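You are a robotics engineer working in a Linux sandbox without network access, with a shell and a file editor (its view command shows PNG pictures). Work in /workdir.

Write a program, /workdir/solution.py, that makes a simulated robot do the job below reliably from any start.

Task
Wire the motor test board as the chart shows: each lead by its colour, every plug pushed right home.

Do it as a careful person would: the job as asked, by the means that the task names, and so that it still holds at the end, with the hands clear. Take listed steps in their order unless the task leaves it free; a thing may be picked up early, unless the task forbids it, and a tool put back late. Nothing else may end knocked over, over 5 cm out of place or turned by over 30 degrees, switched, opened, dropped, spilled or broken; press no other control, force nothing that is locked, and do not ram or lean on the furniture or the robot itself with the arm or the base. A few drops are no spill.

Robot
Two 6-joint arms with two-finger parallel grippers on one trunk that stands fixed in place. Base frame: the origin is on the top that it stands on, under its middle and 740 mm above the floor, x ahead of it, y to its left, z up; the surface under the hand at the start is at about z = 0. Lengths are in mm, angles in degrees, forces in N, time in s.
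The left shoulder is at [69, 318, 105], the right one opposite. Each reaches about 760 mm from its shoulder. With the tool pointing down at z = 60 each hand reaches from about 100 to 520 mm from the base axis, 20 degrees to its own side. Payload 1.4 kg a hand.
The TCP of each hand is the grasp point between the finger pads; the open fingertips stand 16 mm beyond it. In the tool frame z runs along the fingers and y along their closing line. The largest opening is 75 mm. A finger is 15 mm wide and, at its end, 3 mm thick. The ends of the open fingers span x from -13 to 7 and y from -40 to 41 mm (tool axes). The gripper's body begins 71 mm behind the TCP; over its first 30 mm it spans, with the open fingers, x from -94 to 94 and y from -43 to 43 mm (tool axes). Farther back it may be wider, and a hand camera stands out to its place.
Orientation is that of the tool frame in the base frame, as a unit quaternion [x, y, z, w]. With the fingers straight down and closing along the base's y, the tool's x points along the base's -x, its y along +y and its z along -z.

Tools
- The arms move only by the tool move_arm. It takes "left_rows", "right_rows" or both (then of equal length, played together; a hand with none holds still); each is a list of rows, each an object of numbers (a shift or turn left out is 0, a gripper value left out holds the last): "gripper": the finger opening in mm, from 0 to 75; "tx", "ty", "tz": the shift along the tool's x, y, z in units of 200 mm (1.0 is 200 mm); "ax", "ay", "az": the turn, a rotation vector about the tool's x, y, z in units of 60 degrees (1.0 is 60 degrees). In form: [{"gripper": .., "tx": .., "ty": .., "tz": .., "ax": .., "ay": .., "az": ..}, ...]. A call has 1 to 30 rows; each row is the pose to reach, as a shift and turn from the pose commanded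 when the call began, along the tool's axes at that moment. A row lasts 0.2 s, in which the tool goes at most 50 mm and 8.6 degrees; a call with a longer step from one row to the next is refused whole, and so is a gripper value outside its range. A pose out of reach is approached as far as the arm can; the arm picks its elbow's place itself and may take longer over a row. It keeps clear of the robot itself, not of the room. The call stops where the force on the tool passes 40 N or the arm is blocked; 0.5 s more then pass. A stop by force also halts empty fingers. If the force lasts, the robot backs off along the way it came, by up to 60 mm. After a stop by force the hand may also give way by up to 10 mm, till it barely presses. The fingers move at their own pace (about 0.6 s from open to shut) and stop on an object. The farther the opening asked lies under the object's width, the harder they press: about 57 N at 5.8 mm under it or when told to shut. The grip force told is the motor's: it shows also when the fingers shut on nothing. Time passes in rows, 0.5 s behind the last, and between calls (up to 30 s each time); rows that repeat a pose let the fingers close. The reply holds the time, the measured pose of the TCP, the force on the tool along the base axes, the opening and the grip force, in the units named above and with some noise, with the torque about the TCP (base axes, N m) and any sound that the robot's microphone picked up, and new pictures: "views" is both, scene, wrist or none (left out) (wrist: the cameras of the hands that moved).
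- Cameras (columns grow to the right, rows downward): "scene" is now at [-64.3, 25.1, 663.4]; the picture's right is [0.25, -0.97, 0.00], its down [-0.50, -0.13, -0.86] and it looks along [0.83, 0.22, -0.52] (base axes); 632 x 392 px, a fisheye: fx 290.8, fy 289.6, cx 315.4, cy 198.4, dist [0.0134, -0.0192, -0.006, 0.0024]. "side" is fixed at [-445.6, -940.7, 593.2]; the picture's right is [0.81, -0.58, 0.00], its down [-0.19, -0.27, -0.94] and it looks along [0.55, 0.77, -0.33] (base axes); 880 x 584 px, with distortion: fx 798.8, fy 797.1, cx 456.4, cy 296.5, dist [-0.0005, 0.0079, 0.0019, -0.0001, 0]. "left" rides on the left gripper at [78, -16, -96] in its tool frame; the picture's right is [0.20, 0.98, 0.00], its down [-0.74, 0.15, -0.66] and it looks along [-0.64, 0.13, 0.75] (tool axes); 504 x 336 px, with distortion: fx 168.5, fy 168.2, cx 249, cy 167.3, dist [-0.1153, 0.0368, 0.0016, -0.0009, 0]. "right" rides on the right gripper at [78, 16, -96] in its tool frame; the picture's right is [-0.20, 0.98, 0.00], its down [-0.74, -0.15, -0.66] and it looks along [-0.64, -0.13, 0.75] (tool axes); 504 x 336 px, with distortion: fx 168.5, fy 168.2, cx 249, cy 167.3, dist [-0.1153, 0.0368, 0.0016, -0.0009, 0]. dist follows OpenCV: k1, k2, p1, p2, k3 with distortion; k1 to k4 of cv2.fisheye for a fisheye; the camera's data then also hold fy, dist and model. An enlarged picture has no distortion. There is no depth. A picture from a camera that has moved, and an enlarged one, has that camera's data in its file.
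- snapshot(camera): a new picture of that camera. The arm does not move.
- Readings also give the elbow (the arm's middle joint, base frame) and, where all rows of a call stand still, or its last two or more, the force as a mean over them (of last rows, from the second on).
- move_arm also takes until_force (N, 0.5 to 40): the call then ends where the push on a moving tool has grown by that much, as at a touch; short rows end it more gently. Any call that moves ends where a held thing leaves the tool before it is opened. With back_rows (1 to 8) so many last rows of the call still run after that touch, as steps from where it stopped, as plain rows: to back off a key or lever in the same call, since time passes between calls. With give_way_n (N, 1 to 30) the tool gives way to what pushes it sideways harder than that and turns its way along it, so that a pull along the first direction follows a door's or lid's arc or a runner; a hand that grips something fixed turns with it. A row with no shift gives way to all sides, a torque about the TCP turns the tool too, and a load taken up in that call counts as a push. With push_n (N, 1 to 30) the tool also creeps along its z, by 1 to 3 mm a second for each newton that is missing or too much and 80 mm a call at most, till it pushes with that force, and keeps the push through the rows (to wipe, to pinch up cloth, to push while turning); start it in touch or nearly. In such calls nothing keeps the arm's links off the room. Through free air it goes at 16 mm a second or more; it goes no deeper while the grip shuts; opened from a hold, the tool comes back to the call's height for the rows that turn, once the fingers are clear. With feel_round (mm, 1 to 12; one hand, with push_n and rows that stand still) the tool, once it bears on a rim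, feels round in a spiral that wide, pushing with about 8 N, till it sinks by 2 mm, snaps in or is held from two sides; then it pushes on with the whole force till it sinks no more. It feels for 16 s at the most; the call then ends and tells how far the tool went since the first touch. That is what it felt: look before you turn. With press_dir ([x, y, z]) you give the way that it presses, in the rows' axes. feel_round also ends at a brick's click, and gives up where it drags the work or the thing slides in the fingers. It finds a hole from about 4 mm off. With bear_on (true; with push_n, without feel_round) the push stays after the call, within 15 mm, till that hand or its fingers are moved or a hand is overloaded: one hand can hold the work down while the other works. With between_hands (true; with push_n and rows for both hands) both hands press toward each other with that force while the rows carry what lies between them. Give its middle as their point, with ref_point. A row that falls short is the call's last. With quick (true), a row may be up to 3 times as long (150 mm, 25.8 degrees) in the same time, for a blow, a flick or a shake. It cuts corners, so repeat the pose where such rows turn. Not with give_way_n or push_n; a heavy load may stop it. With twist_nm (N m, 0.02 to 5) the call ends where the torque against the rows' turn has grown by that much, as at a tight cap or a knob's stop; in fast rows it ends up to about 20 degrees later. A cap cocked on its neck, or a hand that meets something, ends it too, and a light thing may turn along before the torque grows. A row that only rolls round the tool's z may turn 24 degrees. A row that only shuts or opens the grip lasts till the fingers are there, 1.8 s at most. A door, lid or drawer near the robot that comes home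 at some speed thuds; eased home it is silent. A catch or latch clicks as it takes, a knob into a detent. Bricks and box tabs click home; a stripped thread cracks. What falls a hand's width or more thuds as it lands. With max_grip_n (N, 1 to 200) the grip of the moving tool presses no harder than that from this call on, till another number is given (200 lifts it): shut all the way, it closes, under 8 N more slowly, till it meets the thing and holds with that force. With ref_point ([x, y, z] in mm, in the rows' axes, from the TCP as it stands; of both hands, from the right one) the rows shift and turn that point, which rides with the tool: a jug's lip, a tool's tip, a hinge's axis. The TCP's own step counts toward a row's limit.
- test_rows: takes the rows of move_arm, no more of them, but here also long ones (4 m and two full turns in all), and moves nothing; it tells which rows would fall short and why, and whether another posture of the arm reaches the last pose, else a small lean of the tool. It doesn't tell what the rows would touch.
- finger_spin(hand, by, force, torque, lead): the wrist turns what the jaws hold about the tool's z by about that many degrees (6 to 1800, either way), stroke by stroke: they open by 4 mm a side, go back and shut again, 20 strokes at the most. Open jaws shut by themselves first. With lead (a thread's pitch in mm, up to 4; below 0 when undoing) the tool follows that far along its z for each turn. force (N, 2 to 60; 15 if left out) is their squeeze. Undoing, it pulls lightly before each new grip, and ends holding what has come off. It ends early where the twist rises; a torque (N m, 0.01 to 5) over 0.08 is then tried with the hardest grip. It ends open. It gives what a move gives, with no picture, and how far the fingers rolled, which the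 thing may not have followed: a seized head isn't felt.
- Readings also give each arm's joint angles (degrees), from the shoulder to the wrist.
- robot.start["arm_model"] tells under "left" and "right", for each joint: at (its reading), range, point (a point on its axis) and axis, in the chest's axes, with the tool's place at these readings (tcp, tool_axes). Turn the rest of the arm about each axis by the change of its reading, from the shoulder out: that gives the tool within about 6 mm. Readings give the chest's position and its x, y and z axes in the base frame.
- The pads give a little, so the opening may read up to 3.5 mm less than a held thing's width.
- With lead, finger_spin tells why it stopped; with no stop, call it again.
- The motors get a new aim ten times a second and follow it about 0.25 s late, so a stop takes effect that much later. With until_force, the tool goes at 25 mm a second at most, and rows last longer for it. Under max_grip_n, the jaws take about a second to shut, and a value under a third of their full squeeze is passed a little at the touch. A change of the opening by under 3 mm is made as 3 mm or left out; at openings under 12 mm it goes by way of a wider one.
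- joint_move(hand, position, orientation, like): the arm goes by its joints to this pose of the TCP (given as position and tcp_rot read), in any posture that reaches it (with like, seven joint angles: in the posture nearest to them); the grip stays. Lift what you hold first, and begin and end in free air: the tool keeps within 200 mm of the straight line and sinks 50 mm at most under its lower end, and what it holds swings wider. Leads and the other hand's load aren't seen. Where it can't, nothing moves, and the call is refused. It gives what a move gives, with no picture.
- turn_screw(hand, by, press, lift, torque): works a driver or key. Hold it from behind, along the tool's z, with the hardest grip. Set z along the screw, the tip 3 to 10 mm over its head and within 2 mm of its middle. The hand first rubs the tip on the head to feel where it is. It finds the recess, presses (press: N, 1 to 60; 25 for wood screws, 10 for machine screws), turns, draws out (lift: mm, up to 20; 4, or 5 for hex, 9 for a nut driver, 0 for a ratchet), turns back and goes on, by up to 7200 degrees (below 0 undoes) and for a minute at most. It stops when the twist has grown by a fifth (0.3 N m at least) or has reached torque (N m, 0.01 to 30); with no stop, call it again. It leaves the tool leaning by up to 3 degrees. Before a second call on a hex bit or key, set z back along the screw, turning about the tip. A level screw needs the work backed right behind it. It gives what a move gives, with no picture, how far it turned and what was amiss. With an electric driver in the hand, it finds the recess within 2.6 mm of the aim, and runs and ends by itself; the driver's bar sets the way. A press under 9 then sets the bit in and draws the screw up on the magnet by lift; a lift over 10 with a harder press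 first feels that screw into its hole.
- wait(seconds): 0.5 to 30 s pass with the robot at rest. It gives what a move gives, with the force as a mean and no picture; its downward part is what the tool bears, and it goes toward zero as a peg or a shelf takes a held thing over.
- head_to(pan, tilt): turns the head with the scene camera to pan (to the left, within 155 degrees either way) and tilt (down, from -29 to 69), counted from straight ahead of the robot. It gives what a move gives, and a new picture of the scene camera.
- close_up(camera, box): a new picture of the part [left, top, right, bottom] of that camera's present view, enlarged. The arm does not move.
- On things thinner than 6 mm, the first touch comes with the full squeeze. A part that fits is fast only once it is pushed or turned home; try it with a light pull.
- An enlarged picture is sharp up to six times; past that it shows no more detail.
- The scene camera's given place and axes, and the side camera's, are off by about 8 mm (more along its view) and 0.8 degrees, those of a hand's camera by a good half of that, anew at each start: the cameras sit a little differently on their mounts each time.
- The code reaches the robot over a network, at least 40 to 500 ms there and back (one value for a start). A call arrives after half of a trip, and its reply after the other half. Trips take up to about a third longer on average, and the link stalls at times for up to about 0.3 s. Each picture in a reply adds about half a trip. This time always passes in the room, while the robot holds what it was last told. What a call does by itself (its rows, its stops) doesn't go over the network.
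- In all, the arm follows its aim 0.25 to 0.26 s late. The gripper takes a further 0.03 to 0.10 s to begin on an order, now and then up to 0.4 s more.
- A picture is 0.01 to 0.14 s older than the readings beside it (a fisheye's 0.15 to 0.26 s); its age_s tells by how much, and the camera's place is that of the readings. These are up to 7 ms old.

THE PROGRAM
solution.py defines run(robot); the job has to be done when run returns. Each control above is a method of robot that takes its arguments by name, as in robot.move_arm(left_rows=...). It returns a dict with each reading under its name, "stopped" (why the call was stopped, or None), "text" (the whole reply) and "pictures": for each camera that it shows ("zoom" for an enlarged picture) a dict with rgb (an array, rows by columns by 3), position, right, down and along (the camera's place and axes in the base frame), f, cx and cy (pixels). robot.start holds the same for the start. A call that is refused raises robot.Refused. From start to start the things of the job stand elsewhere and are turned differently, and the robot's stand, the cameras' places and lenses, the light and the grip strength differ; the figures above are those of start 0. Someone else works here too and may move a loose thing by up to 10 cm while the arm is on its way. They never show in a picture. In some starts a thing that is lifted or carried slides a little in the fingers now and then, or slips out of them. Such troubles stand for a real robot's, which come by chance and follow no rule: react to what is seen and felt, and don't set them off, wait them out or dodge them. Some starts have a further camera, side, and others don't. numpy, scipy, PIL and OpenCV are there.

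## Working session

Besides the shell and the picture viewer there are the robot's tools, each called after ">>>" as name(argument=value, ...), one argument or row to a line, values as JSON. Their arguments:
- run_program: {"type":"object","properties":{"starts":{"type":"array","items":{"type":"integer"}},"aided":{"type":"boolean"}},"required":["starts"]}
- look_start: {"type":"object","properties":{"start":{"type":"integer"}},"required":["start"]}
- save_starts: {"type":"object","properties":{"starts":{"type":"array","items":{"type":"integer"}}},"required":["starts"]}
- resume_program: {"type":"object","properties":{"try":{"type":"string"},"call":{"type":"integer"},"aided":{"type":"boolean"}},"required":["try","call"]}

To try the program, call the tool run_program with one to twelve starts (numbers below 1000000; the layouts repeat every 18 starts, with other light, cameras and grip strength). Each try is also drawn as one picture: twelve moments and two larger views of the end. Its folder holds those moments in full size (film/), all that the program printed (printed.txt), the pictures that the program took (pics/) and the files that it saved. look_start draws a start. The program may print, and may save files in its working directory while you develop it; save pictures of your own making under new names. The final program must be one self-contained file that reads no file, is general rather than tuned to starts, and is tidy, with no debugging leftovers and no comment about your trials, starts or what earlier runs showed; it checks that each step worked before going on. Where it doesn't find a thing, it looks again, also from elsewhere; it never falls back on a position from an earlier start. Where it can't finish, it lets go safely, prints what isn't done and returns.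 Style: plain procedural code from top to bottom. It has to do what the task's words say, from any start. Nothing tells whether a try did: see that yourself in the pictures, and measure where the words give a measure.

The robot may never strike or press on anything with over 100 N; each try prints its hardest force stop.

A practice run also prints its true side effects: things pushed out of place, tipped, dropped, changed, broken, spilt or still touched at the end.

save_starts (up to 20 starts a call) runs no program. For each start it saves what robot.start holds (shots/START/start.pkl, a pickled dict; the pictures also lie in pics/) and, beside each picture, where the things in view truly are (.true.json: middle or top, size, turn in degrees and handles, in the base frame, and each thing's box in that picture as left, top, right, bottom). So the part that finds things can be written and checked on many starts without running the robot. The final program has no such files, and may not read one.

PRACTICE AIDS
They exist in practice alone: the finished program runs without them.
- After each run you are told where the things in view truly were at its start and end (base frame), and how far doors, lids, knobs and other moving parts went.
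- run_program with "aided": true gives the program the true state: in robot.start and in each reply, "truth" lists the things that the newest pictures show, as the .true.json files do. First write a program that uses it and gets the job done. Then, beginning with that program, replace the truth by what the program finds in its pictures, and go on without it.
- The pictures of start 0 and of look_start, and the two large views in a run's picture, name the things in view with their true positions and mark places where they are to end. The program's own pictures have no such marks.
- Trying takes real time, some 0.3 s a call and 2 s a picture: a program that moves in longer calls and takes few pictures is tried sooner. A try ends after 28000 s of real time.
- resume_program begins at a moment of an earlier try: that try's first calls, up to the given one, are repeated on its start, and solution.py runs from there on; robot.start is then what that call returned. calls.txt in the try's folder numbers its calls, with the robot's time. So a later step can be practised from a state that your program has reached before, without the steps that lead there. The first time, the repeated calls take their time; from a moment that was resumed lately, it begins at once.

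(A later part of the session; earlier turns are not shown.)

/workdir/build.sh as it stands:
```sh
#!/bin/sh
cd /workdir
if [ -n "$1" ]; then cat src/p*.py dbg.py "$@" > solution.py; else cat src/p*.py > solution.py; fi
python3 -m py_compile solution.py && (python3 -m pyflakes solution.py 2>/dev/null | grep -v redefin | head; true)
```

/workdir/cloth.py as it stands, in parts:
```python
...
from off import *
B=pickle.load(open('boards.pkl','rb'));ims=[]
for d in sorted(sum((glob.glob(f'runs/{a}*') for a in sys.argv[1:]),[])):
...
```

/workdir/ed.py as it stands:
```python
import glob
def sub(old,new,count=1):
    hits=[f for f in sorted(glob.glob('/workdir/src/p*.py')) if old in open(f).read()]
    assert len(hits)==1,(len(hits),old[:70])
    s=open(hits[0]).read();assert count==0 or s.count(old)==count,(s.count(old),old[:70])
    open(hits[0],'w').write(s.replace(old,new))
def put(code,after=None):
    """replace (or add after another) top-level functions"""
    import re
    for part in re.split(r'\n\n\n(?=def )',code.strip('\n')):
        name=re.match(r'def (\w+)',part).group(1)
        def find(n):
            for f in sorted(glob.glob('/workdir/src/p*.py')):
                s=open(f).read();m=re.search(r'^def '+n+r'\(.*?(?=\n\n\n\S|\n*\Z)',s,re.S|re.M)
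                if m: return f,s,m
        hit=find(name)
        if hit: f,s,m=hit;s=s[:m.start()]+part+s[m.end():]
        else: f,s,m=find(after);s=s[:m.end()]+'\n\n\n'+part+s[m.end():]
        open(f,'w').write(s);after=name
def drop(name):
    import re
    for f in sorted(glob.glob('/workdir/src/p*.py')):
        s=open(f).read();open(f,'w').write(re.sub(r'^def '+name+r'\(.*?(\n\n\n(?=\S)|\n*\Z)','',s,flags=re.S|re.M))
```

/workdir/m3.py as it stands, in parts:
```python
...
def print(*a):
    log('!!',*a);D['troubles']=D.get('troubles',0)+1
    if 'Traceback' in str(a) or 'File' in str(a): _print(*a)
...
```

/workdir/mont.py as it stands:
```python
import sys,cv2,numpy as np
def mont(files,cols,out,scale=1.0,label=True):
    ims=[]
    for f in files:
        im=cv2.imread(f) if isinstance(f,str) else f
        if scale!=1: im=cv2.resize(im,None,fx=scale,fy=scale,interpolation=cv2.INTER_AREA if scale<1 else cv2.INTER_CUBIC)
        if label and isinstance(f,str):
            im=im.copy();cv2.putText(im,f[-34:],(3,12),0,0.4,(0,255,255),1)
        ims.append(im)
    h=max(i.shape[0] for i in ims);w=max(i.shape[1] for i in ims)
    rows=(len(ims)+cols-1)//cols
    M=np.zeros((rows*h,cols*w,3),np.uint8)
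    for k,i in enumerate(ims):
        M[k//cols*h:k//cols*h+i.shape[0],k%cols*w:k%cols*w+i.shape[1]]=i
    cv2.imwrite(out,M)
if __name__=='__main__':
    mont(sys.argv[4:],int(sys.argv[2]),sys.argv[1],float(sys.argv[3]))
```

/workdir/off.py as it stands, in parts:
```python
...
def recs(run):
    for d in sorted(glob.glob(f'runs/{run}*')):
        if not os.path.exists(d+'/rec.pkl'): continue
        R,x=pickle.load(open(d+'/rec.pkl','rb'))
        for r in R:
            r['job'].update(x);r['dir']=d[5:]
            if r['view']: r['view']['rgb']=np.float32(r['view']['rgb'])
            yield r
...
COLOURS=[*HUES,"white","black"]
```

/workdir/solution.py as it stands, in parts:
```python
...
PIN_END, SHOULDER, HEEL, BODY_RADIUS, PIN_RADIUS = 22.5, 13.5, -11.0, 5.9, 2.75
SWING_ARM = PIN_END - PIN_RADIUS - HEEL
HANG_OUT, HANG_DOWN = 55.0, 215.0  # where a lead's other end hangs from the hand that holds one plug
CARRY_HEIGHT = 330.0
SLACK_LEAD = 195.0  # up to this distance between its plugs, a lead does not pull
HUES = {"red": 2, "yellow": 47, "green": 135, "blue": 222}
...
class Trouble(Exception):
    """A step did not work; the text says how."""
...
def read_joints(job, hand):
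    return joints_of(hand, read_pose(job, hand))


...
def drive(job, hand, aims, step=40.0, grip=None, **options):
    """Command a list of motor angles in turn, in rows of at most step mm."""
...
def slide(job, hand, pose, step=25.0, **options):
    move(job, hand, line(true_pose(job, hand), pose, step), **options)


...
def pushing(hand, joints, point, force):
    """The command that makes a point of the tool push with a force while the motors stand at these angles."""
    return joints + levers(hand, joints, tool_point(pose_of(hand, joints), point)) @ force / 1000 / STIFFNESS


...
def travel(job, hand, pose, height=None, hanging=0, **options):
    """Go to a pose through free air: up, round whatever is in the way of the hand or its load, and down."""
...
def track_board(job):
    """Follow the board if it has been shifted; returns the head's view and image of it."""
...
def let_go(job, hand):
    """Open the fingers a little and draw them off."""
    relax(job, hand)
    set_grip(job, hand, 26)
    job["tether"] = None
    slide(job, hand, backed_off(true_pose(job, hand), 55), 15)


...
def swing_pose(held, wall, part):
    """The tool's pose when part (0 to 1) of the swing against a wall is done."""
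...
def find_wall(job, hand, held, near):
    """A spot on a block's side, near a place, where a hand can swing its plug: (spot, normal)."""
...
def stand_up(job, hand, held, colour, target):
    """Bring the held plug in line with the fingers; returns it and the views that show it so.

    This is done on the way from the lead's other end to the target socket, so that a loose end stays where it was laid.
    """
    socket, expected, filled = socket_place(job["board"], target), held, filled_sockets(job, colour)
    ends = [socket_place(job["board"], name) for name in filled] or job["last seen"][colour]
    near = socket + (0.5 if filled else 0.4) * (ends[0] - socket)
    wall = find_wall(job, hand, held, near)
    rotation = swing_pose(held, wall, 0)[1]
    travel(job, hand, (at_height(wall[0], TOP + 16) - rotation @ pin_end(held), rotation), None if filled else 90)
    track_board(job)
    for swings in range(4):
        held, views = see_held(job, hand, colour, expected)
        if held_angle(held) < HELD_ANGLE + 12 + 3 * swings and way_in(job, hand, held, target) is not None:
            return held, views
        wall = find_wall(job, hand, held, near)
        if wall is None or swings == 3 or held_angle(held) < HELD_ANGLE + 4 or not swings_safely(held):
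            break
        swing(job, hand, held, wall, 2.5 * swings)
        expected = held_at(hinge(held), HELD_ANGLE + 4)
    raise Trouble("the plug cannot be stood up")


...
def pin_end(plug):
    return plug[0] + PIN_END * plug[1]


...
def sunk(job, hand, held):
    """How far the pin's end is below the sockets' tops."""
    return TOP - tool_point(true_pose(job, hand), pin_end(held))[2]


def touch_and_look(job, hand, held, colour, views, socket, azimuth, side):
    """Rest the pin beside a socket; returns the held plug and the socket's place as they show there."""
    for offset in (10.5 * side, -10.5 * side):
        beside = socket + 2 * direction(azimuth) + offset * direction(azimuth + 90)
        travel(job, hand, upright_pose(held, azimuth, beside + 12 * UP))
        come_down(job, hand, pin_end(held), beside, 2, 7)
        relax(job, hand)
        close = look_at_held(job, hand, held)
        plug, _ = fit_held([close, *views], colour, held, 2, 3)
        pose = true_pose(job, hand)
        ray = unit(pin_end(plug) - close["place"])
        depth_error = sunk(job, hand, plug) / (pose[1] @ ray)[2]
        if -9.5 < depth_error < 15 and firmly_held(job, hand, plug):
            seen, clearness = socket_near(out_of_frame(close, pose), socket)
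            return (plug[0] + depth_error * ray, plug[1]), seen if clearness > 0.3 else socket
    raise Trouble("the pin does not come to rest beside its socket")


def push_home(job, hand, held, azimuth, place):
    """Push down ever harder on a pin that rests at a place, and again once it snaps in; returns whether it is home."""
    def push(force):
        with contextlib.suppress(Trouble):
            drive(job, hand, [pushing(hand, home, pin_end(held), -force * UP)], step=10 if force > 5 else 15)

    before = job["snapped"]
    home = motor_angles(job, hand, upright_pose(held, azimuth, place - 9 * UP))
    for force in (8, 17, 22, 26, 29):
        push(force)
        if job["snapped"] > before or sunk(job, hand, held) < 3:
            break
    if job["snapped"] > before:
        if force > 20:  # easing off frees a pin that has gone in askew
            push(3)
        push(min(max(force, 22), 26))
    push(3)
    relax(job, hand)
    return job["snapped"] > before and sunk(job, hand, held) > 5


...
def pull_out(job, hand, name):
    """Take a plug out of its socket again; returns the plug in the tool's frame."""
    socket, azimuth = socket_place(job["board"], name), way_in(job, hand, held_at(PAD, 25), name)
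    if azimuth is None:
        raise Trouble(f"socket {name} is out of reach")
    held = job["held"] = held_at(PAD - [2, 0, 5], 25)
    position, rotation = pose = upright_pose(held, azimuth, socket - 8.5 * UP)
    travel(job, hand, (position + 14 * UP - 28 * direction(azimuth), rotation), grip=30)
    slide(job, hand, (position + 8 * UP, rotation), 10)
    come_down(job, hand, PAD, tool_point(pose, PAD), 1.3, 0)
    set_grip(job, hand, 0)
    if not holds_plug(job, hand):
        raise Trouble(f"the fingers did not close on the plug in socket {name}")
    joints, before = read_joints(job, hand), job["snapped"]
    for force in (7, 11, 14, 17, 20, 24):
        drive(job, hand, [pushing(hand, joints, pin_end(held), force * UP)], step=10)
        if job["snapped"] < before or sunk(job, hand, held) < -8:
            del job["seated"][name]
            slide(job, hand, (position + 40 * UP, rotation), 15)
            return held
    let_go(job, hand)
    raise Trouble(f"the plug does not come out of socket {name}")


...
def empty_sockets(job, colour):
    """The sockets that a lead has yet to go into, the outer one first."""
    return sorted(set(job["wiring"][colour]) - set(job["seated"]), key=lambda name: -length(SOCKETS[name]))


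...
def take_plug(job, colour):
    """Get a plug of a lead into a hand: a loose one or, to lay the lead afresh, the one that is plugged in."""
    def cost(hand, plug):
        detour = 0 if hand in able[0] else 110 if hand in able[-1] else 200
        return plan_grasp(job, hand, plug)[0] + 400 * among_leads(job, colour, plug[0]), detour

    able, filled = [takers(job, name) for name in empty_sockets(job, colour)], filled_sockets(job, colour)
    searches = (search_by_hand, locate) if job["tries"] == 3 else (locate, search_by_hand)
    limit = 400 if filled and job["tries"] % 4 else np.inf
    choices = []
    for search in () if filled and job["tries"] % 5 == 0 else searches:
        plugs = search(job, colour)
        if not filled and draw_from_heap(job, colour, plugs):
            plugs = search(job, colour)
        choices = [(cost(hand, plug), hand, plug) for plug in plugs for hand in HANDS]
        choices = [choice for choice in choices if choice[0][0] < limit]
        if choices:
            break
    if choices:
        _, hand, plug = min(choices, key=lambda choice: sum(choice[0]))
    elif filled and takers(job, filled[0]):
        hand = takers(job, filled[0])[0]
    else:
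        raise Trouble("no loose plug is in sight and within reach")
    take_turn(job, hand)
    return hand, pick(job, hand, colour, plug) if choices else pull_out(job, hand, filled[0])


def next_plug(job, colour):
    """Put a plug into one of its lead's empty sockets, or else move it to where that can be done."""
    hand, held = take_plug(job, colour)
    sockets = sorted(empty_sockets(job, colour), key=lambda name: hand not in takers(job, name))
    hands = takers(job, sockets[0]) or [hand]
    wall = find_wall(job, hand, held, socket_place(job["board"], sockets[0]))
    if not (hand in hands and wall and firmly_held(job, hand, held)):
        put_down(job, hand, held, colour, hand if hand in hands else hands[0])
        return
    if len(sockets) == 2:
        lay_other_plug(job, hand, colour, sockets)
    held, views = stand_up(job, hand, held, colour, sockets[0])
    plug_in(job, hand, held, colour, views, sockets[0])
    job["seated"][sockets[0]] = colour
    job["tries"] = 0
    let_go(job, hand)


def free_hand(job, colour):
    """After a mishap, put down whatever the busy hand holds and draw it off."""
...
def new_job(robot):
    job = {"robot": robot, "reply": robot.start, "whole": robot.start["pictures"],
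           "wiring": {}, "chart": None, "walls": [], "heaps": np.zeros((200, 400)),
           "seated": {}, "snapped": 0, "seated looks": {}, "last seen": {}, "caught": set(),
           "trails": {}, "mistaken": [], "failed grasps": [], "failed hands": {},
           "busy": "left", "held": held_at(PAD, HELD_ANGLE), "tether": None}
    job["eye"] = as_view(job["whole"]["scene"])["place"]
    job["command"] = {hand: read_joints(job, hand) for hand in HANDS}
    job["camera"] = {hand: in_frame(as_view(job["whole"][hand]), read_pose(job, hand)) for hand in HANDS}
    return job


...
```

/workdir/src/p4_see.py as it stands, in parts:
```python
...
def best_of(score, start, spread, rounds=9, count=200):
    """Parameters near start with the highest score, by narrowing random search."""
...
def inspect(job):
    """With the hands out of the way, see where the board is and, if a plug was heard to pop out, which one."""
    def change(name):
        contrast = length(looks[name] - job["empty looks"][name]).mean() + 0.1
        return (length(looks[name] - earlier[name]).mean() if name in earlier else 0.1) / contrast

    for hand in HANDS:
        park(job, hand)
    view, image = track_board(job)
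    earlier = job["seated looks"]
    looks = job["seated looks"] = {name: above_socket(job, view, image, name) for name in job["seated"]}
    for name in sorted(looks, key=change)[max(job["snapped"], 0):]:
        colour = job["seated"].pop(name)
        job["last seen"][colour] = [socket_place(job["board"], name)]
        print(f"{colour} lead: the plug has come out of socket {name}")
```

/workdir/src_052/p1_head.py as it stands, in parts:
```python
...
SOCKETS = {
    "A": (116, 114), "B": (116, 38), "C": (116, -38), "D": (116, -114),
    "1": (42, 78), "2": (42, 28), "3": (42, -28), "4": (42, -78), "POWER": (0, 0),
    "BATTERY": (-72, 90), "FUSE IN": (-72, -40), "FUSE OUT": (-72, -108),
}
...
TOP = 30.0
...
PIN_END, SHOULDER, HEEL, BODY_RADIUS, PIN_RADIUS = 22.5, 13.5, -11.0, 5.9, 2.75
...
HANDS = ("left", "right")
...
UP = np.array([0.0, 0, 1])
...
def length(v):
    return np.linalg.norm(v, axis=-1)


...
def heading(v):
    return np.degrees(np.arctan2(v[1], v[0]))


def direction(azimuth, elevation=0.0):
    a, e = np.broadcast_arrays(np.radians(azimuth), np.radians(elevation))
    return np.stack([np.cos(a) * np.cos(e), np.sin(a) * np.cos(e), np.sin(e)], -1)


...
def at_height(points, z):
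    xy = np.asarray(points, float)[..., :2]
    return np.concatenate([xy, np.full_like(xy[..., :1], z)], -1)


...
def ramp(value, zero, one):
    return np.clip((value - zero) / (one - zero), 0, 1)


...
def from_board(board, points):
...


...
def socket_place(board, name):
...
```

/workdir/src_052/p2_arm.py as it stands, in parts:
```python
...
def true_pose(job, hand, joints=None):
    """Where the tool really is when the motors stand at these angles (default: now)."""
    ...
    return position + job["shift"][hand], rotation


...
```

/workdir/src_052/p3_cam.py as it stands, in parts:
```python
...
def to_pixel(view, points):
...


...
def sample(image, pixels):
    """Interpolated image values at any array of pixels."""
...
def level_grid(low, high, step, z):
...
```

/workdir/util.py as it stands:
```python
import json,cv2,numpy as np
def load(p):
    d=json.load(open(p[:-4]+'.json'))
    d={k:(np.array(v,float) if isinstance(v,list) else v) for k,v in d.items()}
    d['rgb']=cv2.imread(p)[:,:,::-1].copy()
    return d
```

View /workdir/v/a.png

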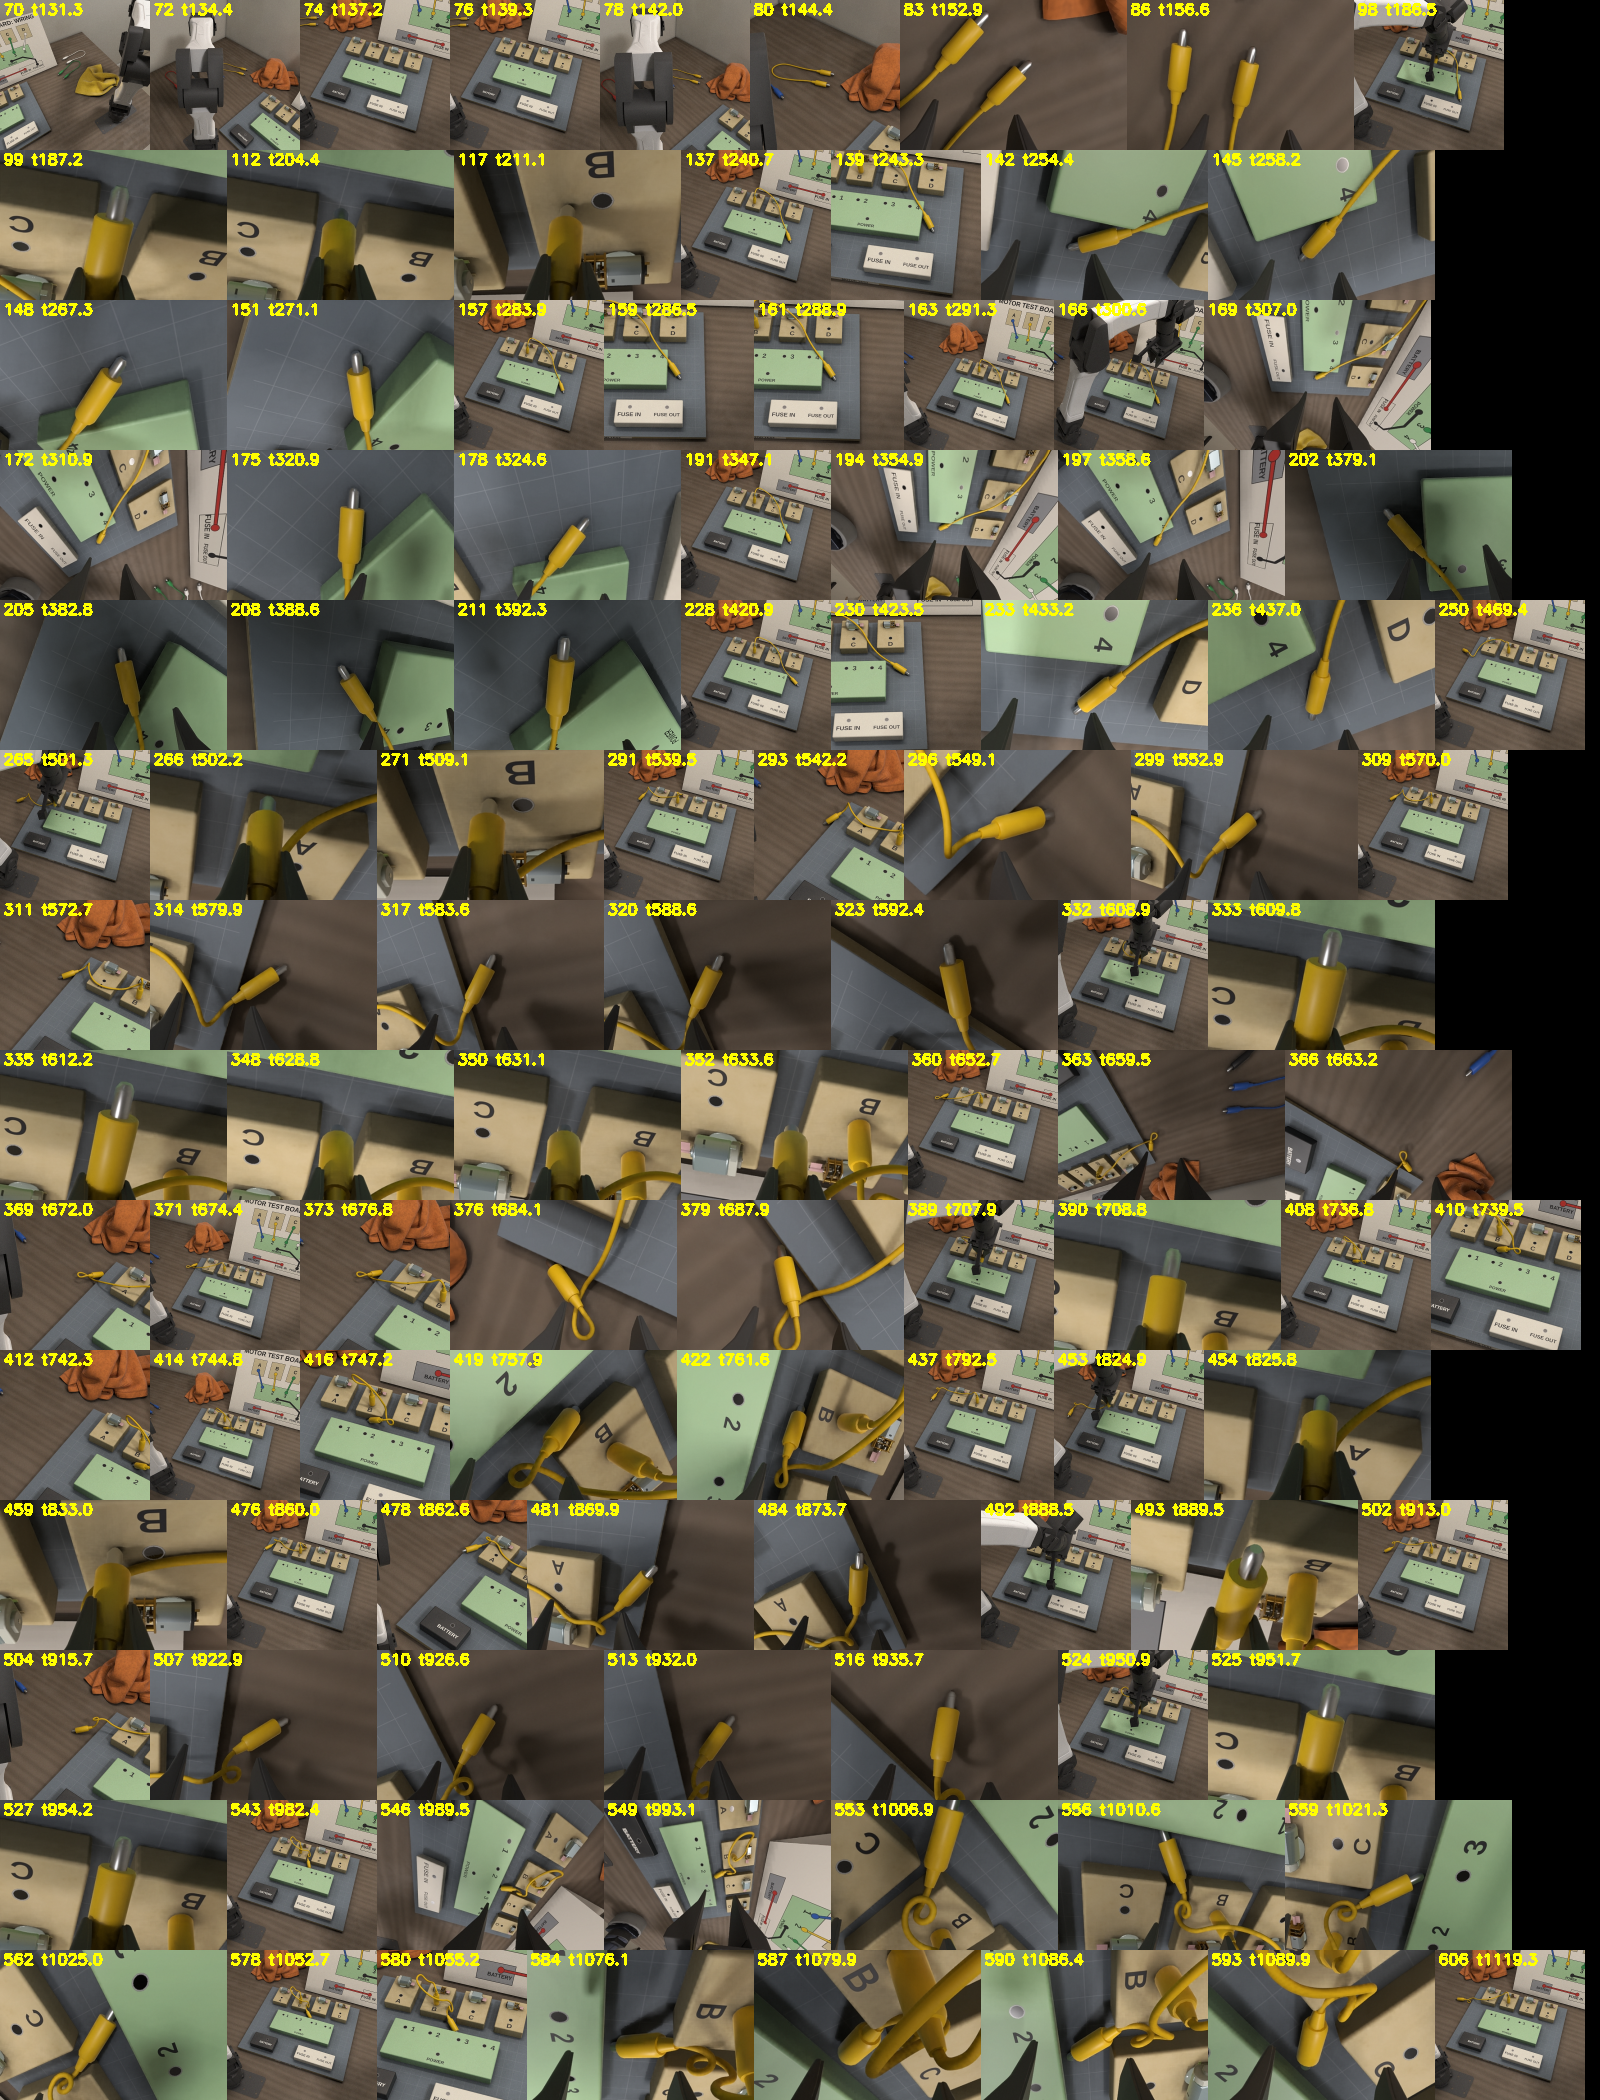

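```bash
cd /workdir && cat > proud.py <<'E'
from off import *
def patch(job,view,name):
    return sample(cv2.GaussianBlur(np.log(view["rgb"]+15),(0,0),0.8), to_pixel(view, from_board(job["board"], AROUND+at_height(SOCKETS[name],0))))
AROUND=level_grid((-32,-32),(20,32),1.3,TOP).reshape(-1,3)
def gap(job,view,name,ref):
    image=cv2.GaussianBlur(np.log(view["rgb"]+15),(0,0),0.8);image=image-cv2.GaussianBlur(image,(0,0),3)
    pts=from_board(job["board"], AROUND+at_height(SOCKETS[name],0))
    def like(s): return -ramp(length(sample(image,to_pixel(view,pts+at_height(s,0)[:,None]))-ref),0,.25).mean(1)
    s,q=best_of(like,[0,0],[1.2,1.2],8,30)
    socket=socket_place(job["board"],name)+at_height(s,0)
    rim=socket+BODY_RADIUS*direction(heading(view["place"]-socket)+np.arange(-40,41,8))
    hs=np.arange(-3,7,.1)
    P=sample(cv2.GaussianBlur(view["rgb"],(0,0),.6),to_pixel(view,rim+hs[:,None,None]*UP))
    st=length(P[20:]-P[:-20]).mean(1);k=st.argmax();w=np.maximum(st-.75*st[k],0)*(abs(np.arange(len(st))-k)<15)
    return (w@hs[10:-10])/w.sum(),st[k],q,s
out=[];ref={}
for run in sys.argv[1:]:
  for r in recs(run):
    if r['kind']!='board': continue
    job=r['job'];v=r['view']
    if r['dir'] not in ref:
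        image=cv2.GaussianBlur(np.log(v["rgb"]+15),(0,0),0.8);image=image-cv2.GaussianBlur(image,(0,0),3)
        ref[r['dir']]={n:sample(image,to_pixel(v,from_board(job["board"],AROUND+at_height(SOCKETS[n],0)))) for n in SOCKETS}
    if min(true_pose(job,h)[0][2] for h in HANDS)<140: continue
    for n,c in job['seated'].items():
        T=[t for t in r['truth'] if t['name']==c+' plug' and length((np.array(t['centre'])-socket_place(job['board'],n))[:2])<12]
        out.append((r['dir'],r['n'],n,c,T[0]['centre'][2] if T else -1,T[0].get('tilt',0) if T else -1,*gap(job,v,n,ref[r['dir']][n])))
pickle.dump(out,open('proud.pkl','wb'))
for c in COLOURS:
    for z in sorted({o[4] for o in out if o[3]==c}):
        g=np.array([o[6] for o in out if o[3]==c and o[4]==z]);print(c,z,len(g),np.percentile(g,[0,5,50,95,100]).round(2))
E
OMP_NUM_THREADS=1 python3 proud.py 046 047 050 051
```

```text
red 44.0 64 [-0.9 -0.7  0.3  0.9  1.3]
red 45.0 2 [0.9 1.  1.5 1.9 2. ]
yellow -1 28 [-1.2  0.1  3.8  3.9  3.9]
yellow 44.0 570 [-1.9 -0.7 -0.1  0.6  0.9]
yellow 45.0 24 [-1.5 -1.2  0.4  1.   1.1]
yellow 46.0 20 [-1.  -0.9 -0.1  3.5  5.3]
green 44.0 449 [-1.9 -0.4  0.2  0.8  5.6]
green 45.0 28 [0.7 0.7 1.  1.3 1.6]
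green 46.0 6 [2.  2.  2.4 2.5 2.5]
green 47.0 6 [-0.4 -0.3  2.   2.5  2.6]
green 48.0 8 [-0.1 -0.1  0.1  1.4  1.4]
green 49.0 6 [1.1 1.1 1.2 1.3 1.3]
blue 44.0 418 [-0.7 -0.3  0.2  0.7  3. ]
blue 45.0 7 [0.7 0.7 1.1 3.6 3.7]
white -1 293 [-1.7 -1.3 -0.2  4.7  5.2]
black 44.0 141 [-0.7 -0.4  0.2  0.7  1. ]
```

```bash
cd /workdir && python3 - <<'E'
import pickle,numpy as np
np.set_printoptions(precision=1,suppress=True,linewidth=200)
out=pickle.load(open('proud.pkl','rb'));G={}
for o in out: G.setdefault((o[0],o[2],o[3]),[]).append(o)
for k,v in G.items():
    g=np.array([o[6] for o in v])
    if np.median(g)>.8 or g[-1]>1 or k[:2]==('050_start20','B'): print(k,g[::max(1,len(g)//7)],g[-1].round(1),[(int(o[4]),o[5]) for o in (v[0],v[-1])],round(v[-1][7]))
print(np.percentile([v[0][6] for v in G.values() if v[0][3]!='white'],[0,5,25,50,75,95,99,100]))
E
```

```text
('046_start0', 'D', 'white') [ 3.6  0.4  0.8  0.7  0.8 -1.4  3.6  0.1  0.1  4.2  4.2  4.7  4.7] 4.7 [(-1, -1), (-1, -1)] 19
('046_start1', '4', 'white') [4.1 3.5 4.8 4.5 4.8 4.3 3.8 3.4 3.3] 4.7 [(-1, -1), (-1, -1)] 21
('046_start13', 'C', 'green') [0.4 1.9 0.3 1.3 1.3 1.1 1.1] 1.0 [(44, 6), (45, 1)] 44
('046_start13', 'D', 'white') [-0.6  3.7  4.4  4.5  3.6  3.7  2.9  4.6] 4.6 [(-1, -1), (-1, -1)] 22
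('046_start13', '4', 'white') [4.8 4.9 4.9 3.  3.6 3.4 4.1] 4.1 [(-1, -1), (-1, -1)] 21
('046_start9', '4', 'white') [-0.2 -0.1  3.1 -0.3 -0.6 -0.5  4.7] 4.4 [(-1, -1), (-1, -1)] 22
('047_start11', 'B', 'yellow') [-0.3 -0.2  0.2  0.1  0.   0.1  0.   0.   2.9  2.9] 2.9 [(44, 0), (-1, -1)] 147
('047_start11', '2', 'yellow') [-0.2  0.   0.1 -0.1  0.2  0.   3.3  3.3  3.4  3.4] 3.4 [(44, 0), (-1, -1)] 145
('047_start11', '3', 'green') [0.  0.1 1.1 1.2 1.3 1.3 1.2 1.3 1.4 1.4] 1.4 [(44, 1), (48, 2)] 68
('047_start3', 'B', 'yellow') [0.5 0.6 3.9 3.8 3.9 3.8 3.8 3.8] 3.7 [(44, 0), (-1, -1)] 85
('047_start3', '3', 'green') [0.6 0.8 0.7 0.3 0.1 0.2 4.4] 2.2 [(44, 0), (44, 1)] 71
('047_start3', 'BATTERY', 'red') [0.9 1.1] 1.1 [(44, 2), (44, 2)] 13
('047_start5', '1', 'blue') [0.  0.1 0.1 0.1 0.3 3.  3.7] 3.6 [(44, 1), (45, 3)] 115
('047_start5', '4', 'white') [1.7 2.  2.5 0.7 0.6 0.9 0.8 1.1 1.1 1.1] 1.1 [(-1, -1), (-1, -1)] 29
('050_start20', 'B', 'yellow') [-0.9 -0.2  3.4  0.7 -0.4 -0.9 -0.1] -0.1 [(46, 3), (46, 1)] 28
('050_start20', 'C', 'green') [ 0.2  1.7  1.8  2.2 -1.9 -1.9  2.8 -1.9] -1.9 [(44, 0), (44, 0)] 31
('050_start29', 'C', 'green') [-0.2  1.2  1.   0.8  0.9  0.8  0.8  0.7] 0.7 [(44, 1), (45, 1)] 59
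('050_start29', '3', 'green') [-0.4 -0.3 -0.4 -0.4 -0.4 -0.4 -0.4 -0.3  1.4  5.2  5.4  5.3  5.4] 5.4 [(44, 0), (44, 1)] 32
('050_start29', 'D', 'white') [-0.   3.7  4.3 -1.7  4.7  4.3  4.3  4.6] 4.6 [(-1, -1), (-1, -1)] 24
('050_start29', '4', 'white') [4.3 3.6 4.1 4.3 4.3 4.3 3.5] 3.5 [(-1, -1), (-1, -1)] 24
('050_start30', 'B', 'yellow') [-0.2 -0.1 -0.   0.2  0.4  0.2  0.2  3.3] 3.8 [(44, 1), (-1, -1)] 109
('050_start30', '3', 'green') [-0.1  0.1  0.1  0.2  0.2  2.   2.1  2.5  2.4  2.5  2.3] 2.3 [(44, 1), (46, 5)] 15
('051_start36', 'D', 'white') [-0.1  2.2  5.2  1.2  1.2  1.2  1.2  1.2] 1.2 [(-1, -1), (-1, -1)] 101
('051_start36', '4', 'white') [3.9 4.3 0.6 3.8 4.2 4.  4.2] 4.2 [(-1, -1), (-1, -1)] 21
('051_start36', 'FUSE OUT', 'black') [0.5 0.7 0.8 0.9 0.8 0.8] 0.8 [(44, 1), (44, 1)] 71
('051_start36', 'BATTERY', 'red') [0.9 0.8 0.8 0.8] 0.8 [(44, 1), (44, 0)] 18
('051_start37', '4', 'white') [ 3.3 -0.1  4.3  4.5  4.4  4.9  5.   5. ] 5.0 [(-1, -1), (-1, -1)] 23
('051_start42', '4', 'white') [-0.5 -0.7 -1.   4.4  4.7  4.8  4.6  4.7] 4.7 [(-1, -1), (-1, -1)] 15
('051_start45', '4', 'white') [-1.3  4.5  4.1  4.1  4.3 -1.5  3.9  3.9  4.3] 4.3 [(-1, -1), (-1, -1)] 16
[-0.9 -0.5 -0.2  0.   0.3  0.7  1.   1.3]
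```

```bash
cd /workdir && python3 - <<'E'
import re,glob,numpy as np
V=[]
for f in sorted(glob.glob('runs/04[567]*/log.txt')+glob.glob('runs/05*/log.txt')):
    last=None
    for l in open(f):
        if ' == ' in l: last=l.split('== ')[1].strip()
        if ' held ' in l and 'exp' in l: h=re.sub(' +',' ',l.split('held')[1].split('exp')[0])
        m=re.search(r'push True \[(.*?)\] (.*)',l)
        if m: V.append((-float(m.group(1).split()[2]),f[5:-8],l.split()[0],last,h,m.group(2)))
V.sort();print(len(V),np.percentile([v[0] for v in V],[0,2,5,25,50,75,95,100]))
for v in V[:12]+V[-4:]: print(*v)
E
```

```text
183 [7.5   7.928 8.1   8.6   9.1   9.4   9.7   9.9  ]
7.5 045_start1 [868 blue ['1']  [-6.6 -0.7 4.1] 32.4  ['snap'] 2.1/6 5.3/15 12.8/14 12.7/15
7.8 047_start2 [137 yellow ['B', '2']  [ 0.1 -1.1 10.4] 21.5  ['snap'] 0.6/1 5.7/11 12.7/15 14.3/19
7.8 047_start2 [325 green ['3']  [-0.6 0.2 5.3] 22.7  ['snap'] 0.8/1 5.6/14 11.9/14 14.0/20
7.8 047_start2 [380 blue ['A', '1']  [-3.1 -1.8 5.3] 22.6  ['snap'] 1.2/4 6.0/11 12.1/17 15.3/21
8.0 047_start3 [953 black ['FUSE OUT', 'POWER']  [-3.1 0.2 9.2] 30.0  ['snap'] 2.7/4 4.9/13 12.4/12 11.8/15
8.0 047_start5 [1030 red ['BATTERY', 'FUSE IN']  [0.3 0. 7.8] 17.8  ['snap'] 2.4/7 4.6/13 9.7/16 9.9/20
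8.1 045_start1 [635 green ['C', '3']  [-3.3 -1.2 8.8] 28.8  ['snap'] 2.0/4 4.3/12 6.3/20 12.5/22 13.6/26 17.6/24
8.1 046_start1 [587 white ['D', '4']  [ 0.5 -0.5 9.6] 20.2  ['snap'] 1.0/4 5.0/10 10.6/16 11.5/19
8.1 047_start3 [1135 red ['FUSE IN']  [-0.8 -0.3 8.1] 22.0  ['snap'] 1.1/2 5.2/12 11.7/17 13.6/21
8.1 050_start20 [135 yellow ['B', '2'] 1  [-1. -0.3 11. ] 22.5  1 2.1/-1 6.5/11 12.3/17 14.2/19 19.1/21 20.8/25
8.1 050_start30 [996 green ['3'] 2  [-0.6 -0.1 6.3] 21.9  2 3.1/3 5.9/14 10.5/17 13.5/17
8.2 046_start9 [440 green ['3']  [0.6 0.9 7.2] 15.5  ['snap'] 1.6/2 5.1/11 11.2/18 12.4/22
9.8 051_start42 [353 blue ['A', '1'] 1  [ 1.5 -0.8 8.5] 31.3  5 1.5/2 6.8/10 13.7/16 15.8/19
9.8 051_start45 [1041 red ['BATTERY', 'FUSE IN'] 3  [-2.1 -0.1 9.1] 14.2  11 1.7/0 6.2/13 11.9/15 12.6/17
9.9 050_start30 [1189 white ['D', '4'] 1  [0.7 0.1 8.3] 11.4  5 2.5/0 7.0/11 13.9/12 15.2/18
9.9 051_start45 [768 black ['POWER'] 1  [-0.6 0. 9.7] 11.8  10 2.2/-0 6.0/7 11.8/13 12.6/19
```

```bash
cd /workdir && python3 - <<'E'
from ed import *
put('''
def draw_out(job, hand, held):
    """Pull ever harder on a held plug that stands in a socket, and lift it; returns whether it came out."""
    joints, before = read_joints(job, hand), job["snapped"]
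    position, rotation = true_pose(job, hand)
    for force in (7, 11, 14, 17, 20, 24):
        drive(job, hand, [pushing(hand, joints, pin_end(held), force * UP)], step=10)
        if job["snapped"] < before or sunk(job, hand, held) < -8:
            slide(job, hand, (position + 40 * UP, rotation), 15)
            return True
    return False
''',after='touch_and_look')
sub('''    return job["snapped"] > before and sunk(job, hand, held) > 5
''','''    # Under the hardest pushes a plug slides in the fingers, so that it seems deeper than it is.
    if job["snapped"] > before and sunk(job, hand, held) < job["home depth"] + 0.8 * (force > 22):
        job["home depth"] -= 0.3
        if draw_out(job, hand, held):
            raise Trouble("the plug snapped in but did not go right home")
    return job["snapped"] > before
''')
sub('''    joints, before = read_joints(job, hand), job["snapped"]
    for force in (7, 11, 14, 17, 20, 24):
        drive(job, hand, [pushing(hand, joints, pin_end(held), force * UP)], step=10)
        if job["snapped"] < before or sunk(job, hand, held) < -8:
            del job["seated"][name]
            slide(job, hand, (position + 40 * UP, rotation), 15)
            return held
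    let_go(job, hand)
    raise Trouble(f"the plug does not come out of socket {name}")
''','''    if not draw_out(job, hand, held):
        let_go(job, hand)
        raise Trouble(f"the plug does not come out of socket {name}")
    del job["seated"][name]
    return held
''')
sub('''"seated": {}, "snapped": 0, "seated looks": {}, "last seen": {}, "caught": set(),''','''"seated": {}, "snapped": 0, "home depth": HOME_DEPTH, "seated looks": {}, "last seen": {}, "caught": set(),''')
sub('''SWING_ARM = PIN_END''','''HOME_DEPTH = 7.7  # the least that a pin which is right home seems to sink, going by the arm's readings
SWING_ARM = PIN_END''')
sub('''    wall = find_wall(job, hand, held, near)
    rotation = swing_pose(held, wall, 0)[1]
    travel(job, hand, (at_height(wall[0], TOP + 16) - rotation @ pin_end(held), rotation), None if filled else 90)
    track_board(job)
''','''    wall = find_wall(job, hand, held, near)
    rotation = swing_pose(held, wall, 0)[1]
    # A lead is drawn up straight first where its loop would otherwise lean over a socket that is still needed.
    crowded = any(0 < length(socket_place(job["board"], name) - socket) < 60
                  for name in set(SOCKETS) - set(job["seated"]))
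    height = 90 if not filled else STRAIGHT_HEIGHT if crowded else None
    travel(job, hand, (at_height(wall[0], TOP + 16) - rotation @ pin_end(held), rotation), height)
    if job["snapped"] < len(job["seated"]):
        raise Trouble("a plug has popped out on the way")
    track_board(job)
''')
sub('''CARRY_HEIGHT = 330.0
''','''CARRY_HEIGHT, STRAIGHT_HEIGHT = 330.0, 255.0
''')
sub('''    else:
        raise Trouble("no loose plug is in sight and within reach")
''','''    else:
        job["vain searches"] += 1
        raise Trouble("no loose plug is in sight and within reach")
''')
sub('''    job["tries"] = 0
    for _ in range(20):
        try:
            if colour in job["caught"] or not empty_sockets(job, colour):
''','''    job["tries"] = job["vain searches"] = 0
    for _ in range(20):
        try:
            if colour in job["caught"] or job["vain searches"] == 3 or not empty_sockets(job, colour):
''')
E
./build.sh; awk 'length>120{print FNR": "$0}' solution.py; cat tails2.py | head -40
```

```text
from off import *
import re
for d in sorted(sum((glob.glob(f'runs/{p}*/log.txt') for p in sys.argv[1:]),[])):
    B=re.split(r'\n(?=\S+ \S+ \S+ ==)',open(d).read())[1:]
    for blk,nxt in zip(B,B[1:]):
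        L=[re.sub(' +',' ',l) for l in blk.split('\n')];c=L[0].split()[4][:3]
        g=lambda k:[l.split(k,1)[1].strip() for l in L if k in l]
        if not g(' laid ') or not g('push True') or c=='whi' or not g('swung'): continue
        laid=np.array(g(' laid ')[0][1:-1].split(),float)
        T=[eval(x[x.index('[('):]) for x in g(' held [') if '[(' in x];T=[t for t in T if len(t)==2]
        if not T: continue
        socks=eval(L[0][L[0].index('[',5):L[0].rindex(']')+1]);top=np.array(max(T[-1],key=lambda p:p[0][2])[0])
        S=min((np.array([*SOCKETS[s],0.]) for s in socks),key=lambda s:length(s-top));w=heading(laid-S)
        rel=[((np.array(min(t,key=lambda p:p[0][2])[0])-S)@turn([0,0,w])).round().astype(int).tolist() for t in T]
        print(d[5:8],d[14:-8],c,g(' picked ')[0][0],g(' picked ')[0].split()[-2],'trail',round(w),'wall',g('swung at')[0].split(']')[0][1:].split()[:2],g('swung at')[0].split(']')[1].split()[0],rel[0],rel[-1])
```

```bash
cd /workdir && python3 - <<'E'
from ed import *
sub('''        print(f"{colour} lead: the plug has come out of socket {name}")
''','''        print(f"{colour} lead: the plug has come out of socket {name}")
    job["snapped"] = len(job["seated"])
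''')
E
cat > tails3.py <<'E'
from off import *
import re
Bd=pickle.load(open('boards.pkl','rb'));rows=[]
for d in sorted(sum((glob.glob(f'runs/{p}*/log.txt') for p in sys.argv[1:]),[])):
    B=re.split(r'\n(?=\S+ \S+ \S+ ==)',open(d).read())[1:]
    for i,blk in enumerate(B[:-1]):
        L=[re.sub(' +',' ',l) for l in blk.split('\n')];c=L[0].split()[4]
        g=lambda k,L=L:[l.split(k,1)[1].strip() for l in L if k in l]
        if not g(' laid ') or not g('push True'): continue
        laid=np.array(g(' laid ')[0][1:-1].split(),float)
        socks=eval(L[0][L[0].index('[',5):L[0].rindex(']')+1])
        S=min(SOCKETS,key=lambda s:abs(length(np.array(SOCKETS[s])-laid[:2])-150)+99*(s not in {'blue':'A1','yellow':'B2','green':'C3','white':'D4','red':['BATTERY','FUSE IN'],'black':['POWER','FUSE OUT']}[c]))
        N=[re.sub(' +',' ',l) for l in B[i+1].split('\n')];st=[x for x in g(' ste 55 ',N) if not x.startswith('[]')]
        p=eval(st[0].split(' T ')[0])[0] if st else None
        k=1
        while i+k<len(B) and B[i+k].split()[4]==c and 'push True' not in B[i+k]: k+=1
        pulled=i+k<len(B) and 'pulled' in B[i+k]
        rows.append((c,int(Bd[int(d[14:-8])%18][1]),d[5:8]+'/'+d[14:-8],S,'trail',round(heading(laid[:2]-SOCKETS[S])),'at',p and p[0],p and p[1],'plan',[x.split()[0][0]+x.split()[1] for x in g(' plan ',N)][-1:],k,'PULL'*pulled))
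for r in sorted(rows,key=lambda r:r[:2]): print(*r)
E
python3 tails3.py 047 050 051
```

```text
black -57 051/42 POWER trail -133 at [-135, -139, 8] 179 plan ['r222'] 2 
black -17 047/3 FUSE OUT trail -84 at [5, -213, 5] -51 plan ['r23'] 1 
black -8 051/45 FUSE OUT trail -83 at [-49, -261, 5] -104 plan ['r-2'] 1 
black 46 050/20 FUSE OUT trail -145 at [-122, -202, 5] -147 plan ['r59'] 1 
black 80 050/22 FUSE OUT trail -148 at [-166, -248, 8] -125 plan ['r-2'] 1 
black 191 051/36 FUSE OUT trail -145 at [-164, -202, 6] -166 plan ['l-4'] 1 
black 201 051/37 FUSE OUT trail 167 at [-164, -215, 9] -161 plan ['l0'] 1 
black 229 047/5 FUSE OUT trail 175 at [-143, -177, 5] 166 plan ['l62'] 1 
black 263 050/29 FUSE OUT trail -173 at [-133, -197, 8] -172 plan ['l36'] 1 
blue -57 051/42 A trail 77 at [141, 216, 5] 102 plan ['l19'] 1 
blue -17 047/3 A trail 72 at [152, 217, 5] 113 plan ['l13'] 4 
blue -8 051/45 A trail 73 at [155, 227, 5] 106 plan ['l13'] 1 
blue 46 047/2 A trail 78 at [189, 272, 5] 51 plan ['l68'] 1 
blue 46 050/20 A trail 78 at [171, 215, 5] 99 plan ['l16'] 1 
blue 80 050/22 A trail 74 at [157, 187, 7] 120 plan ['l244'] 1 
blue 162 050/30 A trail 85 at [151, 245, 5] 119 plan ['l9'] 1 
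blue 191 051/36 A trail 102 at [98, 213, 5] 134 plan ['l44'] 1 
blue 201 051/37 A trail 95 at [123, 249, 5] 116 plan ['l8'] 1 
blue 229 047/5 A trail 121 at [13, 257, 5] 155 plan ['l1'] 1 
blue 263 050/29 A trail 108 at [81, 205, 5] 148 plan ['l79'] 1 
green -57 051/42 C trail -133 at [101, -187, 9] -110 plan ['r4'] 1 
green -17 047/3 C trail -132 at [84, -183, 14] -112 plan ['r15'] 1 
green -8 051/45 C trail -131 at [60, -196, 5] -136 plan ['r119'] 2 
green 46 047/2 C trail -132 at [63, -180, 16] -128 plan ['r-11'] 1 
green 46 050/20 C trail -132 at [61, -194, 8] -117 plan ['r214'] 2 
green 162 050/30 3 trail 91 at [74, 184, 12] 95 plan ['l13'] 5 PULL
green 162 050/30 C trail -131 at [14, -195, 5] -149 plan ['r108'] 2 
green 191 051/36 C trail -132 at [36, -193, 6] -143 plan ['l237'] 2 
green 201 051/37 C trail -133 at [11, -192, 6] -150 plan ['l250'] 2 
green 229 047/5 C trail -130 at [20, -145, 18] -130 plan ['l21'] 1 
green 263 047/11 C trail -131 at [19, -193, 8] -147 plan ['l251'] 2 
green 263 050/29 C trail -131 at [13, -191, 6] -152 plan ['l277'] 3 
red -57 051/42 BATTERY trail -145 at [-204, -23, 10] -151 plan ['l-3'] 1 
red -17 047/3 BATTERY trail -138 at [-162, -1, 9] -157 plan ['l20'] 1 
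red -8 051/45 FUSE IN trail 151 at [-186, 23, 8] 121 plan ['r31'] 1 
red 46 050/20 BATTERY trail 66 at [-2, 195, 7] 89 plan ['l215'] 2 
red 80 050/22 BATTERY trail 68 at [8, 195, 9] 90 plan ['l9'] 4 
red 191 051/36 BATTERY trail 107 at [-47, 264, 5] 110 plan ['l-2'] 1 
red 201 051/37 BATTERY trail 41 at [81, 226, 5] 26 plan ['l207'] 2 
red 229 047/5 BATTERY trail 62 at [47, 44, 35] -112 plan ['l19'] 3 
red 263 050/29 BATTERY trail 139 at [-168, 233, 9] 153 plan ['l-4'] 1 
white -57 051/42 D trail -103 at None None plan [] 1 PULL
white -57 051/42 D trail -121 at [48, -188, 5] -155 plan ['r305'] 5 PULL
white -57 051/42 D trail -85 at [91, -214, 5] -148 plan ['r59'] 1 
white -17 047/3 D trail -84 at [166, -269, 5] -58 plan ['r29'] 1 
white -8 051/45 D trail -83 at [133, -193, 7] -115 plan ['r222'] 2 
white 46 047/2 D trail -114 at [107, -186, 5] 180 plan ['r272'] 2 
white 46 050/20 D trail -78 at [161, -196, 5] -142 plan ['r236'] 2 
white 80 050/22 D trail -100 at [135, -208, 8] -150 plan ['r41'] 1 
white 162 050/30 D trail -77 at [138, -204, 5] -116 plan ['r73'] 3 
white 191 051/36 D trail -121 at [56, -239, 5] -151 plan ['l17'] 1 
white 201 051/37 D trail -121 at [64, -300, 5] -97 plan ['l22'] 1 
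white 229 047/5 D trail -160 at [-27, -191, 8] -156 plan ['l148'] 2 
white 263 050/29 D trail -120 at [43, -290, 8] -107 plan ['l-1'] 1 
yellow -57 051/42 2 trail -97 at [52, -199, 6] -97 plan ['r50'] 1 
yellow -17 047/3 B trail 132 at [54, 195, 7] 115 plan ['l40'] 1 
yellow -8 051/45 B trail 133 at [35, 198, 5] 127 plan ['l53'] 2 
yellow 46 047/2 B trail 132 at [45, 194, 5] 121 plan ['l99'] 1 
yellow 46 050/20 B trail 131 at [76, 112, 22] 117 plan ['l29'] 4 
yellow 80 050/22 B trail 68 at [132, 160, 21] 90 plan ['l48'] 2 
yellow 162 050/30 B trail -132 at [32, -120, 20] -144 plan ['l252'] 5 PULL
yellow 162 050/30 B trail 120 at [64, 190, 7] 162 plan ['l108'] 5 PULL
yellow 162 050/30 B trail 96 at [71, 188, 5] 171 plan ['l270'] 4 
yellow 191 051/36 B trail 132 at [59, 191, 5] 148 plan ['l99'] 3 
yellow 201 051/37 B trail 131 at [103, 231, 6] 87 plan ['l5'] 1 
yellow 229 047/5 B trail 98 at [140, 242, 6] 85 plan ['l-3'] 1 
yellow 263 047/11 B trail 133 at [26, 191, 9] 150 plan ['l4'] 2 
yellow 263 050/29 B trail 132 at [-2, 123, 17] 162 plan ['l283'] 5 PULL
yellow 263 050/29 B trail -131 at [-33, -38, 22] -111 plan ['l253'] 5 PULL
yellow 263 050/29 B trail 12 at [273, 68, 5] 8 plan ['l244'] 2 
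```

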